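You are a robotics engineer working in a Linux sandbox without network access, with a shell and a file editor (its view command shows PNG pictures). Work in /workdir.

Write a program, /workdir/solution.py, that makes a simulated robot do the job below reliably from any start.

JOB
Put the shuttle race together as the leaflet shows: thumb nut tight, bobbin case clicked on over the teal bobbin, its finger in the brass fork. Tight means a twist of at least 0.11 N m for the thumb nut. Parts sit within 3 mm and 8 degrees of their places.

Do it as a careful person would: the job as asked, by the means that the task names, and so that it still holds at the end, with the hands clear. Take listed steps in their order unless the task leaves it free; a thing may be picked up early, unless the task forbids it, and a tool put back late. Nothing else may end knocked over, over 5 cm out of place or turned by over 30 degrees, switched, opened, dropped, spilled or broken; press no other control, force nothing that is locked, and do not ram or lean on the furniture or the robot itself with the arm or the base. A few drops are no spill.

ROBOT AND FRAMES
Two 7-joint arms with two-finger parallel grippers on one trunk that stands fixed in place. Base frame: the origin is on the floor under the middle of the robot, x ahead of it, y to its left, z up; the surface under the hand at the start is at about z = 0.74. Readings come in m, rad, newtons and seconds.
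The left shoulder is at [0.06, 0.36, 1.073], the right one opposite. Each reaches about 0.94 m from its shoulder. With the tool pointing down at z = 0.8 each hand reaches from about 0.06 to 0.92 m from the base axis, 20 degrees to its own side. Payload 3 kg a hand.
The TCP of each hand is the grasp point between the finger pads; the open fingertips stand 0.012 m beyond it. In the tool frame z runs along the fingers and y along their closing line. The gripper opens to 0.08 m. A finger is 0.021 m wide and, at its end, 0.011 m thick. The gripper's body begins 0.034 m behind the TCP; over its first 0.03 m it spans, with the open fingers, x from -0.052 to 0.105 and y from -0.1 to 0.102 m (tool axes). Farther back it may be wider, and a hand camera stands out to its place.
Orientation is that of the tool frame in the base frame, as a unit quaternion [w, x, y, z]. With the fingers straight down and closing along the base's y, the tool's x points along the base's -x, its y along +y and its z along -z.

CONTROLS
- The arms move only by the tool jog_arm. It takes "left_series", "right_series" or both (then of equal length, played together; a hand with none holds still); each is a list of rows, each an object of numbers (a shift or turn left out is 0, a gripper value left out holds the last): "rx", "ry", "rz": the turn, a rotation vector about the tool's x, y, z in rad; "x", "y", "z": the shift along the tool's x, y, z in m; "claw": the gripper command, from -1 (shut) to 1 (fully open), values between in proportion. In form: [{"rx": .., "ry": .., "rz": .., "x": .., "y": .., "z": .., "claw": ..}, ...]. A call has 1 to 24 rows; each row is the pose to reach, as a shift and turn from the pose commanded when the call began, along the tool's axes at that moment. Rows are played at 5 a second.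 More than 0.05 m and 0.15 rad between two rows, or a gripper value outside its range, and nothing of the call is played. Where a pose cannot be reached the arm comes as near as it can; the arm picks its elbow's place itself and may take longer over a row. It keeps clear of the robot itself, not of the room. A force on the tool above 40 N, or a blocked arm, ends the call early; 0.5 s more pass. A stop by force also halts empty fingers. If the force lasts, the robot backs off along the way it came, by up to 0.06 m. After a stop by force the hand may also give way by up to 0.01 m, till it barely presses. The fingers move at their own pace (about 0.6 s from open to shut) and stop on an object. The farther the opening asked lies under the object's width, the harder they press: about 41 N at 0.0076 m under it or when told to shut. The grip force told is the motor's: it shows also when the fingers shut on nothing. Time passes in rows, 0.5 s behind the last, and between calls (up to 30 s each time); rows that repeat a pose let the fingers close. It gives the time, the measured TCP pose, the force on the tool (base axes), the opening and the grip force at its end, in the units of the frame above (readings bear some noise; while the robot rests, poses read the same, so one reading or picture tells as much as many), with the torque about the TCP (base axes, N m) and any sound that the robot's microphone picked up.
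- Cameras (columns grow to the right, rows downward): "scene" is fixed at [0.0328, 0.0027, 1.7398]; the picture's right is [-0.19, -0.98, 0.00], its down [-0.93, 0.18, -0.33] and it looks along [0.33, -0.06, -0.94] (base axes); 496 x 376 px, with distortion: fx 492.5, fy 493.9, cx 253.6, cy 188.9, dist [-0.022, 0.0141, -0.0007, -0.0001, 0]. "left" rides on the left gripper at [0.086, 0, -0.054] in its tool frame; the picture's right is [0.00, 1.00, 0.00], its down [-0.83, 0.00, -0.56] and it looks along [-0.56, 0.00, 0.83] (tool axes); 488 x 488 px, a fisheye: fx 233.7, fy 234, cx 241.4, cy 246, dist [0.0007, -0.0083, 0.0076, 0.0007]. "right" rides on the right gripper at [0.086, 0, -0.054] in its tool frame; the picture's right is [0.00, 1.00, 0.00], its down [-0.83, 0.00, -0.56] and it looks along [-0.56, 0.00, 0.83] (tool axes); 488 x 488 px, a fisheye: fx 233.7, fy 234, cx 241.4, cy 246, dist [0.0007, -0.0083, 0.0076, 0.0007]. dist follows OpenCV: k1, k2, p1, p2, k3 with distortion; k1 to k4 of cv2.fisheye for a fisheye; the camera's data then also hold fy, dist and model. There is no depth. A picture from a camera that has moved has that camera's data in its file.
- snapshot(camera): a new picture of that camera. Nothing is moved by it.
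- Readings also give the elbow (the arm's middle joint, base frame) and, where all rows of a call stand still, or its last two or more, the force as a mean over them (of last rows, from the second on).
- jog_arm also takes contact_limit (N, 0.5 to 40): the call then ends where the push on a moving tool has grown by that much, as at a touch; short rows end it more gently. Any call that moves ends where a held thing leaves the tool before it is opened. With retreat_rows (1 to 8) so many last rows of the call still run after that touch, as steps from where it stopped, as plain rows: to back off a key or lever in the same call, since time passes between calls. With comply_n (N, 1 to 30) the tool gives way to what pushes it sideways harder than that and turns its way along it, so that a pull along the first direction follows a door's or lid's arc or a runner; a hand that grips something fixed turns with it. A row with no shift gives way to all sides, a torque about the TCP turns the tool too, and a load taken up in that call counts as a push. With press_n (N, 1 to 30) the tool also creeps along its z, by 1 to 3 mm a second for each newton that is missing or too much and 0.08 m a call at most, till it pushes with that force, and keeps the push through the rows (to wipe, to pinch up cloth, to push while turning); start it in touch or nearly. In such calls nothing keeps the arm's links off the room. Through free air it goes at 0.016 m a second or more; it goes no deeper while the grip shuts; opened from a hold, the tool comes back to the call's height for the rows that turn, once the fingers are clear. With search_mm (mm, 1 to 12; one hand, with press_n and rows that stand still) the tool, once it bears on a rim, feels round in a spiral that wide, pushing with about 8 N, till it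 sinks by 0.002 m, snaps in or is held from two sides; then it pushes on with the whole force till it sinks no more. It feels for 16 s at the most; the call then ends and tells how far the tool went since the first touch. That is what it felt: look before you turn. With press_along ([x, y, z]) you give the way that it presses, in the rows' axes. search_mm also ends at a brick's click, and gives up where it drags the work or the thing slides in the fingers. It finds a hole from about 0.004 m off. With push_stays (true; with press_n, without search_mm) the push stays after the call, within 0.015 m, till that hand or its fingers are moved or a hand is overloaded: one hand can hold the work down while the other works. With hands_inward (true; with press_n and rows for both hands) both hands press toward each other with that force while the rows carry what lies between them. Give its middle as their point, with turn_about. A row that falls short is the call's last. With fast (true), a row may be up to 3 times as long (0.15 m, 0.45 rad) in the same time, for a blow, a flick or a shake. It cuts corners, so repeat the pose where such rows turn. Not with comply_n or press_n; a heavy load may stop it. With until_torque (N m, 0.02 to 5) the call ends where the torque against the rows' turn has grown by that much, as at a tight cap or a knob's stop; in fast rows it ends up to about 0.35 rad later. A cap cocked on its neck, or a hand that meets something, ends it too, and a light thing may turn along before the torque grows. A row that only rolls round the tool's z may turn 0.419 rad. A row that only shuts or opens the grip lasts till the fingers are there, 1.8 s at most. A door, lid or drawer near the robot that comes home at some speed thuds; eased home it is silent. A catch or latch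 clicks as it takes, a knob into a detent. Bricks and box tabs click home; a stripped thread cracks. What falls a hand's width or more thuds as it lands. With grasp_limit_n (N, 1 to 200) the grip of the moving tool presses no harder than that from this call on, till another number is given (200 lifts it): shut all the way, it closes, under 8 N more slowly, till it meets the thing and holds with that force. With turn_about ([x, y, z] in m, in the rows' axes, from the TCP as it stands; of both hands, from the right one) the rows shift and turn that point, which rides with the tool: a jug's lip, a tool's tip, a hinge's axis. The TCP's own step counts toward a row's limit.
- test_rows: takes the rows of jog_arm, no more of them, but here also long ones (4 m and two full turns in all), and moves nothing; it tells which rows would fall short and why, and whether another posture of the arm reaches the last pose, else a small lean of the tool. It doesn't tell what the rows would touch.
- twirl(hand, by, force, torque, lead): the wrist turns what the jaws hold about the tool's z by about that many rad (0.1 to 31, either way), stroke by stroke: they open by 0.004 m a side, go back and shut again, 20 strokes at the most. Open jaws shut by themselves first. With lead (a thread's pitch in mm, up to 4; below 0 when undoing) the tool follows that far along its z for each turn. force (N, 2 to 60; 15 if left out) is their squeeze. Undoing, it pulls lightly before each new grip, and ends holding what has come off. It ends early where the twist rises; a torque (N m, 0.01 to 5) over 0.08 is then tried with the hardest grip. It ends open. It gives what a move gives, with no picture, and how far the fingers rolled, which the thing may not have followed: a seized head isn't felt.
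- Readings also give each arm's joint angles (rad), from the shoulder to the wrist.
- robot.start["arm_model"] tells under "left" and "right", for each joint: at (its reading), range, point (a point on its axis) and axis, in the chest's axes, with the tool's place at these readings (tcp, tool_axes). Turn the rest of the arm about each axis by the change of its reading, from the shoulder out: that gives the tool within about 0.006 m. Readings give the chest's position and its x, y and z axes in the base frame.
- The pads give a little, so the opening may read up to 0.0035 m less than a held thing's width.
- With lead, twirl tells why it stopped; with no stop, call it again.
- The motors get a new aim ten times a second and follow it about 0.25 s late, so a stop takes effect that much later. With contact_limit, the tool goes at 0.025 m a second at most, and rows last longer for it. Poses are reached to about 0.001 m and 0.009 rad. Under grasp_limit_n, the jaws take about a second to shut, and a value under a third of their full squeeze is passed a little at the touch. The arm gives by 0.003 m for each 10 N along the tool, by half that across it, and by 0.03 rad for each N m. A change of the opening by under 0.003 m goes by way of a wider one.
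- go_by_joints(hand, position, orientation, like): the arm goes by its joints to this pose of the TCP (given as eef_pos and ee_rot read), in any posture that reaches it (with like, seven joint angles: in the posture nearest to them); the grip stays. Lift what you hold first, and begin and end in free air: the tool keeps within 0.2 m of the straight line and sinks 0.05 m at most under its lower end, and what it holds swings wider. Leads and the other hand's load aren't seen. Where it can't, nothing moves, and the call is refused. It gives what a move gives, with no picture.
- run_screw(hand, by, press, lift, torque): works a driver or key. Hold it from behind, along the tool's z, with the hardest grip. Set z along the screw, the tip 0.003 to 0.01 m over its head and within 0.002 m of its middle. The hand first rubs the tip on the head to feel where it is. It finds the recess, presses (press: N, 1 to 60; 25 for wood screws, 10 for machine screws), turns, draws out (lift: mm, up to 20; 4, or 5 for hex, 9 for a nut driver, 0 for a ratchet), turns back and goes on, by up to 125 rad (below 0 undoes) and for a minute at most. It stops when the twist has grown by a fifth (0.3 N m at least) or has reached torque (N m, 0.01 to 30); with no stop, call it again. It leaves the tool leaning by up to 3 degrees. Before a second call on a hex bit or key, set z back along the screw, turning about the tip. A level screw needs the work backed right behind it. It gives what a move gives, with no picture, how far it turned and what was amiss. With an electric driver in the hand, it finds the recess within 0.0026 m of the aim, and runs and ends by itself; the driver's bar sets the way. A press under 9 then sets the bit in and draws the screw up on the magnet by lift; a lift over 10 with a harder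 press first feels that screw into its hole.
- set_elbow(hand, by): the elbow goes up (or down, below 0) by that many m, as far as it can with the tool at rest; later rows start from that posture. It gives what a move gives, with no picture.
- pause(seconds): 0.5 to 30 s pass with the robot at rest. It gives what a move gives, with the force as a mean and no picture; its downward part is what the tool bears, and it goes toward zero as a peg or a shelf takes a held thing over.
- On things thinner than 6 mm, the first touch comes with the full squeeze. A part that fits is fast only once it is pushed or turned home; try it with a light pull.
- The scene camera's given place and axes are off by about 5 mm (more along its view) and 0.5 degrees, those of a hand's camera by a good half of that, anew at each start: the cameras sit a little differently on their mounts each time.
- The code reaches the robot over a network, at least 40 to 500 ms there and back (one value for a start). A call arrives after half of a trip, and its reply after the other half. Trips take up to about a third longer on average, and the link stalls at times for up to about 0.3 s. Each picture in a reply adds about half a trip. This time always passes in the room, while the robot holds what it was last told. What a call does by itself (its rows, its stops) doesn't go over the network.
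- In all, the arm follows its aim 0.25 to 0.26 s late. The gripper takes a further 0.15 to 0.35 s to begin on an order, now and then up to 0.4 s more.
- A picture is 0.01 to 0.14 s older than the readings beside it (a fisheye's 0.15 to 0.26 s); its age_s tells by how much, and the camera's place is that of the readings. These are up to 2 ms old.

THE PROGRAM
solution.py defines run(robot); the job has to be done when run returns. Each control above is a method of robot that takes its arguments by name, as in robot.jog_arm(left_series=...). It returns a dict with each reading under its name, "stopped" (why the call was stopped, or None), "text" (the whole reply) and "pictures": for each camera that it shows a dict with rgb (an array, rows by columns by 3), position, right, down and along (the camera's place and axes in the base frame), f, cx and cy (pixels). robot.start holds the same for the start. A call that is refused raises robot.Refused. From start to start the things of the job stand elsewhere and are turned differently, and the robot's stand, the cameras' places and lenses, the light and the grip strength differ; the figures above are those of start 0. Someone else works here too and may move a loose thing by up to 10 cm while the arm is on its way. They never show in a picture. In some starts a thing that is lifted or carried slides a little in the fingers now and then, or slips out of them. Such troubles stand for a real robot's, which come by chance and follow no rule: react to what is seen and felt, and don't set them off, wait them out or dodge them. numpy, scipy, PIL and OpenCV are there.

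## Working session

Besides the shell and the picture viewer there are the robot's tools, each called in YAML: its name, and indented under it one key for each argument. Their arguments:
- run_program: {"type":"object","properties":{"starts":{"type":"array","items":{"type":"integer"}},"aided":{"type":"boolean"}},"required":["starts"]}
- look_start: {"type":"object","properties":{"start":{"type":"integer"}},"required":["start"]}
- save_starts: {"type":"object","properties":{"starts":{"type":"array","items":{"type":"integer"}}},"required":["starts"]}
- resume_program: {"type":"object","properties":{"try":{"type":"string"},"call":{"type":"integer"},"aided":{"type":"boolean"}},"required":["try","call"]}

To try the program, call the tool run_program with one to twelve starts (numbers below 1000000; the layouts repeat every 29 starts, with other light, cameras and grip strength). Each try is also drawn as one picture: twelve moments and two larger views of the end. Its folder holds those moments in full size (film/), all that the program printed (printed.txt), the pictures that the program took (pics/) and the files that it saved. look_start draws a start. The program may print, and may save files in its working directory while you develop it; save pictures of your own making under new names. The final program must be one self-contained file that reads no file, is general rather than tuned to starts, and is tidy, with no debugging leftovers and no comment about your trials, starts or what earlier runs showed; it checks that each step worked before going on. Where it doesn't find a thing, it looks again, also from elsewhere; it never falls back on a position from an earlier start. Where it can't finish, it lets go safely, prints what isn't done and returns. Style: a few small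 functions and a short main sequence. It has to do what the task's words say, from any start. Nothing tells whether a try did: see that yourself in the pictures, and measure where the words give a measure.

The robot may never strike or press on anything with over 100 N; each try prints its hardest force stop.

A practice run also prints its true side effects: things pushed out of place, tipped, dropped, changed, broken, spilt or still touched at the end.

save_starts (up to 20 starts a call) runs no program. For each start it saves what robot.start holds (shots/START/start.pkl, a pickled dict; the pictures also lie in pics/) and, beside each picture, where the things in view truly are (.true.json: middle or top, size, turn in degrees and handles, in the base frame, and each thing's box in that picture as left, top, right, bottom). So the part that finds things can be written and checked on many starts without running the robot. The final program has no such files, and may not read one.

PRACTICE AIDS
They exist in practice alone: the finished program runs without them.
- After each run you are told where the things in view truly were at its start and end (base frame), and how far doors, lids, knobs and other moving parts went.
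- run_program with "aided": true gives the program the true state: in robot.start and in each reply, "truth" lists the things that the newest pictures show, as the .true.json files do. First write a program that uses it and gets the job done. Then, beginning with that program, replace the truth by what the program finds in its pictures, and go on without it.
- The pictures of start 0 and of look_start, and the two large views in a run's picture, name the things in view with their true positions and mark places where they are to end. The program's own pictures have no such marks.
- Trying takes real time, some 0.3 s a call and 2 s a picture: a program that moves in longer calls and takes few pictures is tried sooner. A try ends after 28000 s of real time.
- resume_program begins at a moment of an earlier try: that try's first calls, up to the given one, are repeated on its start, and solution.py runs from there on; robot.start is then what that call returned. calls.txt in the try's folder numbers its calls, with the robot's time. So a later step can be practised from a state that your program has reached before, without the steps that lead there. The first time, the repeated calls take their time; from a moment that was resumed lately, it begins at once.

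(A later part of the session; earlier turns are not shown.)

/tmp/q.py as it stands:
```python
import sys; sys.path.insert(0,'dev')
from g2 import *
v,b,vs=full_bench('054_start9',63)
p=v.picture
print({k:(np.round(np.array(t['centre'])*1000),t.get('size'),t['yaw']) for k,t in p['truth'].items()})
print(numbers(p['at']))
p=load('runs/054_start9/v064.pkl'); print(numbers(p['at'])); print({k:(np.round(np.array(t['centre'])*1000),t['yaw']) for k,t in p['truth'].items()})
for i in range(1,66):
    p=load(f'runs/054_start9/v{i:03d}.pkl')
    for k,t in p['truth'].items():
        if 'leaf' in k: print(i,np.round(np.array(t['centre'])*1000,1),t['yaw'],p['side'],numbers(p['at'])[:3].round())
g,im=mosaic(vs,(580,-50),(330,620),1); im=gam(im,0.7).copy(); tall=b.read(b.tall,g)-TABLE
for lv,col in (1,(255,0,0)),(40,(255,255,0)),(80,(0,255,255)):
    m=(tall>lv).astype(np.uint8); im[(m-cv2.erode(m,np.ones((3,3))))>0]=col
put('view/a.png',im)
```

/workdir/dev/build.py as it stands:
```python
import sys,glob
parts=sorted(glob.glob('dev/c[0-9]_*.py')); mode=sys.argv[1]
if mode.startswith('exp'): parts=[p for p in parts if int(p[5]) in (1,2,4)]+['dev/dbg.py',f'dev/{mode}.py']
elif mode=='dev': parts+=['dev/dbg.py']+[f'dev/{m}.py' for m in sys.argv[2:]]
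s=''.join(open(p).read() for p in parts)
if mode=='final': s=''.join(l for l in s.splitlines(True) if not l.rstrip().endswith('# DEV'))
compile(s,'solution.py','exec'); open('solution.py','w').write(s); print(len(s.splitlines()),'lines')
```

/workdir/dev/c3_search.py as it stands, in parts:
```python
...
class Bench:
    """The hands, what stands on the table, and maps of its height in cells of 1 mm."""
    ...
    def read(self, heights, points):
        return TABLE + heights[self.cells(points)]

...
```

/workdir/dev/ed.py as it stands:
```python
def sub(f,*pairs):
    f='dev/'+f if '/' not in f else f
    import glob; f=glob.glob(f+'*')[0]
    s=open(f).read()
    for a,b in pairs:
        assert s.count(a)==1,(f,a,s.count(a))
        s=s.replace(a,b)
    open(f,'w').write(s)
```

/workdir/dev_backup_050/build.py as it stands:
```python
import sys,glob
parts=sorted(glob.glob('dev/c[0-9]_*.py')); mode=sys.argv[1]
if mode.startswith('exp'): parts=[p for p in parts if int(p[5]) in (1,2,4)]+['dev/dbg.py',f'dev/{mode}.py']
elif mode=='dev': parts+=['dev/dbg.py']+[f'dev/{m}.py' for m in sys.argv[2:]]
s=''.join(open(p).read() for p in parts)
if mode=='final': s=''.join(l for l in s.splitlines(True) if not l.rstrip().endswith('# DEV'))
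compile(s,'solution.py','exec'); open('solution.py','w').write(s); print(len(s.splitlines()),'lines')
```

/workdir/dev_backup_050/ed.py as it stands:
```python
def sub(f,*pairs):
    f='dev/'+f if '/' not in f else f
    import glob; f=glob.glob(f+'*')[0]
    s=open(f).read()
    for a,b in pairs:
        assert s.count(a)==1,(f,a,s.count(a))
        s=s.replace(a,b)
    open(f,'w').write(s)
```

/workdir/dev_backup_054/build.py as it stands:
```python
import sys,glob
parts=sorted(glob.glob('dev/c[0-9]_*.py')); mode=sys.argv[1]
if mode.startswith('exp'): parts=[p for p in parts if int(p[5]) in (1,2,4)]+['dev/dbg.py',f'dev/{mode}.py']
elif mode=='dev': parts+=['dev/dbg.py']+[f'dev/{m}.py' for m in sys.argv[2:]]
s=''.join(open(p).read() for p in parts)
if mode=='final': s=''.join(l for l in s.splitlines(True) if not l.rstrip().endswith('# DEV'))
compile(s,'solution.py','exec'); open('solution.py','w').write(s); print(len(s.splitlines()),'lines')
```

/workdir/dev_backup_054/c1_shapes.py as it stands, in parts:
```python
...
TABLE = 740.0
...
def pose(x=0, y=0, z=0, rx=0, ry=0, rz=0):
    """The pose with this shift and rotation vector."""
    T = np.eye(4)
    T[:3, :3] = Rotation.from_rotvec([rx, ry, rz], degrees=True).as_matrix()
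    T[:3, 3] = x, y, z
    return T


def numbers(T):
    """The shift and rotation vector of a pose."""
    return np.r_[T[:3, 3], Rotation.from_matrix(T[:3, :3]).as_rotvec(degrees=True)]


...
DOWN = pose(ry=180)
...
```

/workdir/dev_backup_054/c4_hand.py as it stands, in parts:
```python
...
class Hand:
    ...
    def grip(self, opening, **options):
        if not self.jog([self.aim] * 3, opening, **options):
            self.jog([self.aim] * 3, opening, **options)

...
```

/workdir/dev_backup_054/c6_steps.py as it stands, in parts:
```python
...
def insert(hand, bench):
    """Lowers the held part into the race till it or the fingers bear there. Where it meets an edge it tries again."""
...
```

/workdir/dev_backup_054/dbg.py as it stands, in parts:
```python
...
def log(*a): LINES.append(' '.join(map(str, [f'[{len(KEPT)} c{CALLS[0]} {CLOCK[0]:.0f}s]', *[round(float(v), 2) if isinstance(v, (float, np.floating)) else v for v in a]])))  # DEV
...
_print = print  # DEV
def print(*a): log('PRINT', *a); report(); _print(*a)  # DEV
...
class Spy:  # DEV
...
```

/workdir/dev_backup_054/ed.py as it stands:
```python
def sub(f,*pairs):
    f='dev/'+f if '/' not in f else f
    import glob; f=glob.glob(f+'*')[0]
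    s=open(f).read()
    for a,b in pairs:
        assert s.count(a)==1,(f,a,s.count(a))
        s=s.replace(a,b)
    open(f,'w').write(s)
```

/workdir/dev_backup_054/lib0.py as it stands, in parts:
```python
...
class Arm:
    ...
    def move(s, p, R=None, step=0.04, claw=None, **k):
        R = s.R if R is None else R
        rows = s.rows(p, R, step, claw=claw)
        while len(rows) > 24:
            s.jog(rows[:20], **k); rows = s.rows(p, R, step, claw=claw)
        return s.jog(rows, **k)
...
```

```bash
cd /workdir; sed -i "s/t\['yaw'\]/t.get('yaw')/g" /tmp/q.py; python3 /tmp/q.py 2>&1 | cut -c1-900 | head -80
```

```text
{'shuttle race': (array([426., 225., 761.]), [0.116, 0.072, 0.043], 4.0), 'teal bobbin': (array([547., 141., 750.]), [0.02, 0.019, 0.012], -58.0), 'race ring': (array([351., 125., 746.]), [0.088, 0.054, 0.013], 155.0), 'thumb nut': (array([568.,  74., 748.]), [0.02, 0.02, 0.016], -159.0), 'bobbin case': (array([463.,  29., 755.]), [0.025, 0.036, 0.018], 40.0), 'leaflet': (array([724.,  63., 873.]), [0.42, 0.193, 0.265], -82.0), 'shuttle parts tray': (array([479., -72., 747.]), [0.23, 0.19, 0.015], -92.0), 'yellow t-shirt': (array([706., 499., 777.]), None, None), 'green long-sleeved top': (array([ 703., -303.,  769.]), None, None), 'shuttle hook': (array([426., 228., 771.]), [0.042, 0.035, 0.018], 2.0), 'order tray': (array([655.,  75., 450.]), [0.22, 0.24, 0.011], -90.0), 'mailer left front ear': (array([ 566., -159.,  446.]), None, None), 'mailer front wall': (array([ 565., -290.,  446
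[544.4  139.5  756.1  -44.27 160.48   5.53]
[ 541.9   149.4   811.8    39.79 -175.55   -0.18]
{'shuttle race': (array([426., 225., 761.]), 4.0), 'teal bobbin': (array([488., 123., 746.]), -143.0), 'race ring': (array([351., 125., 746.]), 155.0), 'thumb nut': (array([568.,  74., 748.]), -159.0), 'bobbin case': (array([463.,  29., 755.]), 40.0), 'leaflet': (array([742.,  68., 873.]), -85.0), 'shuttle parts tray': (array([479., -72., 747.]), -92.0), 'yellow t-shirt': (array([706., 499., 777.]), None), 'green long-sleeved top': (array([ 703., -303.,  769.]), None), 'shuttle hook': (array([426., 228., 771.]), 2.0), 'order tray': (array([655.,  75., 450.]), -90.0), 'mailer left front ear': (array([ 566., -159.,  446.]), None), 'mailer front wall': (array([ 565., -290.,  446.]), None)}
1 [724.  63. 873.] -82.0 left [ 606.  340. 1028.]
2 [724.  63. 873.] -82.0 left [ 607.  110. 1025.]
3 [724.  63. 873.] -82.0 left [394. 110. 902.]
4 [724.  63. 873.] -82.0 left [396. 342. 900.]
5 [724.  63. 873.] -82.0 right [ 605. -338. 1026.]
6 [724.  63. 873.] -82.0 right [ 605. -111. 1026.]
7 [724.  63. 873.] -82.0 right [ 395. -111.  900.]
8 [724.  63. 873.] -82.0 right [ 393. -340.  901.]
9 [724.  63. 873.] -82.0 right [504. 242. 822.]
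10 [724.  63. 873.] -82.0 right [409. 296. 821.]
11 [724.  63. 873.] -82.0 right [354. 222. 821.]
12 [724.  63. 873.] -82.0 right [427. 229. 822.]
13 [724.  63. 873.] -82.0 left [362. 180. 823.]
14 [724.  63. 873.] -82.0 left [421. 151. 820.]
15 [724.  63. 873.] -82.0 left [499. 243. 820.]
16 [724.  63. 873.] -82.0 left [426. 226. 820.]
17 [724.  63. 873.] -82.0 left [ 381. -179.  810.]
18 [724.  63. 873.] -82.0 left [ 338. -147.  811.]
19 [724.  63. 873.] -82.0 left [ 334. -137.  783.]
20 [724.  63. 873.] -82.0 left [ 333. -138.  759.]
21 [724.  63. 873.] -82.0 left [422. 206. 947.]
22 [724.  63. 873.] -82.0 left [413. 153. 810.]
23 [724.  63. 873.] -82.0 left [423. 206. 810.]
24 [724.  63. 873.] -82.0 left [426. 142. 810.]
25 [724.  63. 873.] -82.0 left [425. 199. 812.]
26 [724.  63. 873.] -82.0 left [421. 206. 812.]
27 [724.  63. 873.] -82.0 left [422. 206. 788.]
28 [724.  63. 873.] -82.0 left [423. 210. 946.]
29 [724.  63. 873.] -82.0 left [470. 222. 812.]
30 [724.  63. 873.] -82.0 left [415. 229. 811.]
31 [724.  63. 873.] -82.0 left [470. 218. 809.]
32 [724.  63. 873.] -82.0 left [414. 224. 810.]
33 [724.  63. 873.] -82.0 left [410. 225. 811.]
34 [724.  63. 873.] -82.0 left [410. 226. 787.]
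35 [724.  63. 873.] -82.0 left [418. 226. 945.]
36 [724.  63. 873.] -82.0 left [479. 230. 812.]
37 [724.  63. 873.] -82.0 left [424. 216. 812.]
38 [724.  63. 873.] -82.0 left [479. 224. 812.]
39 [724.  63. 873.] -82.0 left [424. 219. 811.]
40 [724.  63. 873.] -82.0 left [414. 224. 811.]
41 [724.  63. 873.] -82.0 left [413. 223. 786.]
42 [724.  63. 873.] -82.0 left [426. 232. 809.]
43 [724.  63. 873.] -82.0 left [426. 231. 809.]
44 [724.  63. 873.] -82.0 left [492. 231. 811.]
45 [724.  63. 873.] -82.0 left [436. 224. 811.]
46 [724.  63. 873.] -82.0 left [546. 138. 810.]
47 [724.  63. 873.] -82.0 left [565. 190. 810.]
48 [724.  63. 873.] -82.0 left [568. 197. 780.]
49 [724.  63. 873.] -82.0 left [569. 197. 755.]
50 [724.  63. 873.] -82.0 left [478. 267. 946.]
51 [724.  63. 873.] -82.0 left [480. 263. 810.]
52 [724.  63. 873.] -82.0 left [491. 318. 812.]
53 [724.  63. 873.] -82.0 left [484. 251. 811.]
54 [724.  63. 873.] -82.0 left [486. 306. 811.]
55 [724.  63. 873.] -82.0 left [488. 321. 780.]
56 [724.  63. 873.] -82.0 left [489. 322. 755.]
57 [724.  63. 873.] -82.0 left [480. 119. 945.]
58 [724.  63. 873.] -82.0 left [520.  82. 811.]
59 [724.  63. 873.] -82.0 left [540. 132. 811.]
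60 [724.  63. 873.] -82.0 left [535.  76. 810.]
61 [724.  63. 873.] -82.0 left [545. 128. 812.]
62 [724.  63. 873.] -82.0 left [537. 136. 780.]
63 [724.  63. 873.] -82.0 left [544. 140. 756.]
64 [742.  68. 873.] -85.0 left [542. 149. 812.]
65 [742.  68. 873.] -85.0 left [493. 124. 811.]
```

```bash
cd /workdir; grep -n -E "SHORT|elbow|jog|PRINT" runs/054_start17/log.txt | cut -c1-250 | head -40; grep -h "elbow" runs/05[23]*/log.txt | sed 's/.*elbow//' | awk '{gsub(/[\[\]]/," "); print $3, $10}' | sort -n | awk 'NR<6{print} {a[NR]=$0} END{for(i=NR-5;i<=NR;i++)print a[i]; print NR}'
```

```text
1:[6 c23 37s]   SHORT right [ 396.6 -110.2  902. ] -81.36 [ 0.15 -0.02  0.46  2.56  0.16  0.74  0.48] : row 1
2:[6 c23 37s]   elbow [ 0.15 -0.02  0.46  2.56  0.16  0.74  0.48] [ 0.15 -0.02  0.46  2.56  0.16  0.74  0.48] [ 0.2 -0.2 -0.1] 1.0 
5:[9 c34 65s]   SHORT right [428.5 284.  822.1] 14.52 [ 0.86  0.93  0.26  1.32 -0.26  0.92 -0.91] : row 1
6:[9 c34 65s]   elbow [ 0.6   1.05  0.66  1.29 -0.67  1.02 -0.73] [ 0.86  0.93  0.26  1.32 -0.26  0.92 -0.91] [-0.5  1.2  0.4] 1.5 
8:[10 c39 72s]   SHORT right [390.5 225.8 821.2] 74.66 [ 0.72  0.75  0.38  1.7  -0.37  0.76 -1.87] : row 1
9:[10 c39 72s]   elbow [ 0.64  0.78  0.47  1.69 -0.47  0.78 -1.81] [ 0.72  0.75  0.38  1.7  -0.37  0.76 -1.87] [-0.1  0.1  0.1] 1.1 
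14:[14 c56 104s]   SHORT left [535.4 245.4 820.6] 74.65 [ 0.71  0.35 -0.43  2.42  0.34  0.43  0.28] : row 1
15:[14 c56 104s]   elbow [ 0.9   0.39 -0.6   2.41  0.49  0.46  0.17] [ 0.71  0.35 -0.43  2.42  0.34  0.43  0.28] [ 0.1  0.3 -0.3] 1.2 
17:[15 c61 110s]   SHORT left [463.1 221.1 821.2] 70.09 [ 0.79  0.21 -0.41  2.63  0.26  0.33  0.25] : row 1
18:[15 c61 110s]   elbow [ 0.79  0.21 -0.41  2.63  0.26  0.33  0.25] [ 0.79  0.21 -0.41  2.63  0.26  0.33  0.25] [-0.1  0.1  0. ] 1.0 
21:[16 c65 130s]   SHORT left [ 420.3  360.2 1379.2] 45.08 [ 0.48 -0.5  -0.3   1.73 -0.15  1.89  0.17] : row 1
22:[16 c65 130s]   elbow [ 0.67 -0.54 -0.41  1.73 -0.22  1.91  0.25] [ 0.48 -0.5  -0.3   1.73 -0.15  1.89  0.17] [ 0.1 -0.2  0. ] 1.3 
77:[39 c174 319s] PRINT the hook slipped out
84:[41 c184 336s]   SHORT left [ 444.  -123.4  812. ] -4.91 [ 0.6   0.62  0.3   1.95 -0.3   0.62 -0.68] : row 1
85:[41 c184 336s]   elbow [ 0.49  0.65  0.42  1.94 -0.43  0.64 -0.59] [ 0.6   0.62  0.3   1.95 -0.3   0.62 -0.68] [ 0.8 -0.1  1. ] 1.2 
95:[45 c203 371s]   SHORT left [433.2 189.2 801.3] -80.03 [-0.15  0.27  0.48  2.66 -0.47  0.27 -1.84] : row 1
96:[45 c203 371s]   elbow [-0.15  0.27  0.48  2.66 -0.47  0.27 -1.84] [-0.15  0.27  0.48  2.66 -0.47  0.27 -1.84] [ 0.1 -0.1  0. ] 1.0 
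97:[45 c208 380s]   SHORT left [432.7 189.4 947.1] -80.02 [-0.22 -0.26  0.67  2.66  0.26  0.7  -2.37] : row 1
98:[45 c208 380s]   elbow [-0.22 -0.27  0.67  2.66  0.26  0.7  -2.37] [-0.22 -0.26  0.67  2.66  0.26  0.7  -2.37] [ 0.1 -0.2 -0.4] 0.9 
101:[46 c212 385s]   SHORT left [345.7 161.5 811. ] -82.38 [-0.17  0.12  0.68  2.86 -0.38  0.21 -1.95] : row 1
102:[46 c212 385s]   elbow [-0.17  0.12  0.68  2.86 -0.39  0.21 -1.95] [-0.17  0.12  0.68  2.86 -0.38  0.21 -1.95] [ 0.3  0.3 -0.3] 1.0 
104:[47 c216 389s]   SHORT left [399.3 175.9 811.2] -78.5 [-0.17  0.19  0.58  2.74 -0.41  0.27 -1.86] : row 1
105:[47 c216 389s]   elbow [-0.17  0.19  0.58  2.74 -0.41  0.27 -1.86] [-0.17  0.19  0.58  2.74 -0.41  0.27 -1.86] [-0.2 -0.1  0.1] 1.0 
108:[48 c220 393s]   SHORT left [341.7 154.  811.6] -71.17 [-0.11  0.12  0.64  2.86 -0.38  0.2  -1.76] : row 1
109:[48 c220 393s]   elbow [-0.11  0.12  0.64  2.86 -0.38  0.2  -1.75] [-0.11  0.12  0.64  2.86 -0.38  0.2  -1.76] [ 0.2  0.  -0.2] 1.0 
111:[49 c224 397s]   SHORT left [392.2 178.2 810.7] -68.5 [-0.14  0.17  0.55  2.77 -0.39  0.25 -1.7 ] : row 1
112:[49 c224 397s]   elbow [-0.14  0.17  0.55  2.77 -0.39  0.25 -1.7 ] [-0.14  0.17  0.55  2.77 -0.39  0.25 -1.7 ] [-0.3 -0.3  0. ] 1.0 
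135:[59 c276 490s]   SHORT left [ 524.6 -110.7  944.8] -79.87 [ 0.46  0.5   0.38  1.74 -0.23  0.95 -2.04] : row 1
136:[59 c276 490s]   elbow [ 0.3   0.55  0.58  1.73 -0.36  0.97 -1.96] [ 0.46  0.5   0.38  1.74 -0.23  0.95 -2.04] [-0.1  0.  -0.2] 1.2 
170:[73 c336 596s]   SHORT left [470.5 245.  811.4] -100.12 [-0.28  0.3   0.48  2.5  -0.03  0.59 -2.58] : row 1
171:[73 c336 596s]   elbow [-0.28  0.3   0.48  2.5  -0.03  0.59 -2.58] [-0.28  0.3   0.48  2.5  -0.03  0.59 -2.58] [0.1 0.  0. ] 1.0 
172:[73 c341 605s]   SHORT left [470.9 244.  946.1] -99.78 [-0.27 -0.18  0.56  2.61  0.15  0.69 -2.64] : row 1
173:[73 c341 605s]   elbow [-0.27 -0.18  0.56  2.61  0.15  0.69 -2.64] [-0.27 -0.18  0.56  2.61  0.15  0.69 -2.64] [ 0.2  0.1 -0.2] 1.0 
176:[74 c345 610s]   SHORT left [455.4 230.3 811.5] -95.28 [-0.21  0.23  0.45  2.65 -0.36  0.3  -2.18] : row 1
177:[74 c345 610s]   elbow [-0.21  0.24  0.45  2.65 -0.37  0.3  -2.18] [-0.21  0.23  0.45  2.65 -0.36  0.3  -2.18] [-0.2  0.3  0.1] 1.0 
212:[88 c415 727s]   SHORT left [482.  224.3 945.6] 59.96 [ 2.44  0.21 -2.11  2.56  0.27  0.71  0.06] : row 1
213:[88 c415 727s]   elbow [ 2.14  0.43 -1.8   2.53  0.6   0.81 -0.18] [ 2.44  0.21 -2.11  2.56  0.27  0.71  0.06] [ 0.4  0.1 -0.1] 1.4 
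216:[89 c420 734s]   SHORT left [624.4 220.6 810. ] 58.53 [ 2.78 -0.62 -2.55  2.06 -0.59  0.62  0.62] : row 1
217:[89 c420 734s]   elbow [ 2.54 -0.77 -2.29  2.04 -0.87  0.75  0.79] [ 2.78 -0.62 -2.55  2.06 -0.59  0.62  0.62] [ 0.2 -0.2  0.1] 1.3 
219:[90 c424 738s]   SHORT left [569.9 220.6 811.5] 59.95 [ 2.78 -0.5  -2.57  2.26 -0.55  0.51  0.64] : row 1
-0.91 -0.17
-0.85 -0.39
-0.82 -0.44
-0.77 -0.29
-0.76 -0.34
0.73 0.31
0.73 0.59
0.74 0.62
0.76 0.2
0.76 0.35
0.85 0.31
188
```

```bash
cd /workdir; cat > /tmp/e.py <<'E'
import sys; sys.path.insert(0,'dev')
from ed import sub
sub('c4',("""                + [(x, y, z) for x, z in ((60, -34), (85, -44), (106, -56)) for y in (-25, 0, 25)])""",
"""                + [(x, y, z) for x, z in ((60, -34), (85, -44), (106, -56), (-60, -160), (-100, -260), (100, -260))
                   for y in (-25, 0, 25)])"""),
('''"""Points on the underside of the hand, in the tool frame."""''','''"""Points on the outside of fingers, hand and wrist, in the tool frame."""'''),
('''    def travel(self, goal, bench, opening=None):''','''    def unwind(self):
        """Rises and goes home in the posture of the start."""
        self.move(pose(z=TABLE + 400 - self.aim[2, 3]) @ self.aim)
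        with suppress(self.robot.Refused):
            self.read(self.robot.go_by_joints(hand=self.side, position=list(self.home[:3, 3] / 1000), orientation=[0, 0, 1, 0],
                                              like=list(self.robot.start[self.side + '_joint angles'])))
        log('  unwind', self.side, numbers(self.at), np.array(CLOCK[1][self.side + '_joint angles']), CLOCK[1]['text'][:150].split('time_s')[0])  # DEV
        self.aim = self.at

    def travel(self, goal, bench, opening=None):'''),
('''        start, shift, path = self.aim,''','''        if abs(self.swivel) > 1.3 and not self.part:
            self.unwind()
        start, shift, path = self.aim,'''))
sub('c6',("grip(90, x, 0, 5.2, 13.8","grip(90, x, 0, 5.9, 13.8"))
E
python3 /tmp/e.py; cat > dev/exp55.py <<'E'
def run(robot):
    robot = Spy(robot); bench = Bench(robot)
    for hand in bench.hands:
        s = hand.sign
        hand.travel(pose(500, 220 * s, 1100, rz=30 * s) @ DOWN, bench, 80)
        q = Rotation.from_matrix(hand.aim[:3, :3]).as_quat()
        try:
            hand.read(robot.go_by_joints(hand=hand.side, position=list(hand.aim[:3, 3] / 1000), orientation=[q[3], *q[:3]], like=[2.6 * s, -0.2, -2.4 * s, 2.3, 0, 0.6, 0.4 * s]))
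        except robot.Refused as r: print('refused', r)
        hand.aim = hand.at
        print(hand.side, np.round(CLOCK[1][hand.side + '_joint angles'], 2), numbers(hand.at))
        hand.move(pose(z=-150) @ hand.aim)
        print(hand.side, np.round(CLOCK[1][hand.side + '_joint angles'], 2), numbers(hand.at))
        hand.travel(pose(450, 100 * s, 950) @ DOWN, bench, 80)
        print(hand.side, np.round(CLOCK[1][hand.side + '_joint angles'], 2), numbers(hand.at))
    _print('\n'.join(LINES))
E
python3 dev/build.py dev exp55
```

```text
1265 lines
```

run_program:
  starts: [3]
  aided: true

```text
start 3: the program ran to its end; ended at 44 s after 15 calls; force stops 0; side effects: none; picture: runs/055_start3/film.png
truly, at the start (base frame, m): shuttle race middle [0.457, -0.014, 0.761], turned 140.0 degrees; shuttle hook middle [0.493, -0.248, 0.755], turned 127.0 degrees; teal bobbin middle [0.627, -0.11, 0.746], turned 4.0 degrees; race ring middle [0.614, -0.208, 0.755], turned -104.0 degrees; thumb nut middle [0.581, -0.002, 0.748], turned 7.0 degrees; bobbin case middle [0.669, -0.352, 0.749], turned -171.0 degrees; shuttle parts tray middle [0.515, -0.274, 0.747], turned -85.0 degrees; yellow t-shirt middle [0.756, 0.3, 0.777]; green long-sleeved top middle [0.753, -0.503, 0.769]; leaflet middle [0.817, -0.069, 0.873], turned -83.0 degrees
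truly, at the end (base frame, m): shuttle race middle [0.457, -0.014, 0.761], turned 140.0 degrees; shuttle hook middle [0.493, -0.248, 0.755], turned 127.0 degrees; teal bobbin middle [0.627, -0.11, 0.746], turned 4.0 degrees; race ring middle [0.614, -0.208, 0.755], turned -104.0 degrees; thumb nut middle [0.581, -0.002, 0.748], turned 7.0 degrees; bobbin case middle [0.669, -0.352, 0.749], turned -171.0 degrees; shuttle parts tray middle [0.515, -0.274, 0.747], turned -85.0 degrees; leaflet middle [0.817, -0.069, 0.873], turned -83.0 degrees
left [ 2.4   0.49 -2.21  2.28  0.42  1.21  0.5 ] [ 499.8   219.9  1100.     46.58 -173.75   -0.18]
left [ 2.2   0.21 -1.87  2.49  0.3   0.74  0.62] [ 499.5   218.8   949.4    46.72 -173.59   -0.  ]
left [ 0.21 -0.06  0.39  2.48  0.03  0.72  0.57] [448.1   99.9  951.2   -0.36 180.     0.18]
right [-1.39 -1.37  1.09  2.19  1.12  1.83 -0.03] [ 500.4  -219.8  1099.9   -46.25 -173.84   -0.18]
right [-1.31 -1.43  1.4   2.38  1.35  1.59 -0.04] [ 499.5  -220.6   949.6    46.28  173.95    0.  ]
right [ 0.18 -0.06  0.42  2.48  0.04  0.72  0.56] [ 448.4   -99.7   950.4    -0.   -179.89    0.18]
[0 c3 10s] PRINT left [ 2.4   0.49 -2.21  2.28  0.42  1.21  0.5 ] [ 499.8   219.9  1100.     46.58 -173.75   -0.18]
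[0 c4 12s] PRINT left [ 2.2   0.21 -1.87  2.49  0.3   0.74  0.62] [ 499.5   218.8   949.4    46.72 -173.59   -0.  ]
[0 c6 19s]   unwind left [ 420.1   359.7  1379.7    -0.18  179.89    0.  ] [ 0.07 -0.47 -0.04  1.74 -0.02  1.88  0.03] 
[0 c7 22s] PRINT left [ 0.21 -0.06  0.39  2.48  0.03  0.72  0.57] [448.1   99.9  951.2   -0.36 180.     0.18]
[0 c10 32s] PRINT right [-1.39 -1.37  1.09  2.19  1.12  1.83 -0.03] [ 500.4  -219.8  1099.9   -46.25 -173.84   -0.18]
[0 c11 34s] PRINT right [-1.31 -1.43  1.4   2.38  1.35  1.59 -0.04] [ 499.5  -220.6   949.6    46.28  173.95    0.  ]
[0 c13 39s]   unwind right [ 420.6  -360.1  1379.9    -0.18  179.89    0.  ] [ 0.04 -0.47 -0.02  1.73 -0.01  1.87  0.01] 
[0 c15 44s]   SHORT right [448.4 -99.7 950.4] -78.83 [ 0.17 -0.06  0.42  2.48  0.04  0.72  0.56] : row 1
[0 c15 44s]   elbow [ 0.17 -0.06  0.42  2.48  0.03  0.72  0.57] [ 0.17 -0.06  0.42  2.48  0.04  0.72  0.56] [0.  0.1 0.2] 0.9 
[0 c15 44s] PRINT right [ 0.18 -0.06  0.42  2.48  0.04  0.72  0.56] [ 448.4   -99.7   950.4    -0.   -179.89    0.18]
```

```bash
cd /workdir; for i in $(seq 1 56); do grep -q done /tmp/r3.log && break; sleep 10; done; ls /tmp/cand | wc -l
```

```text
315
```

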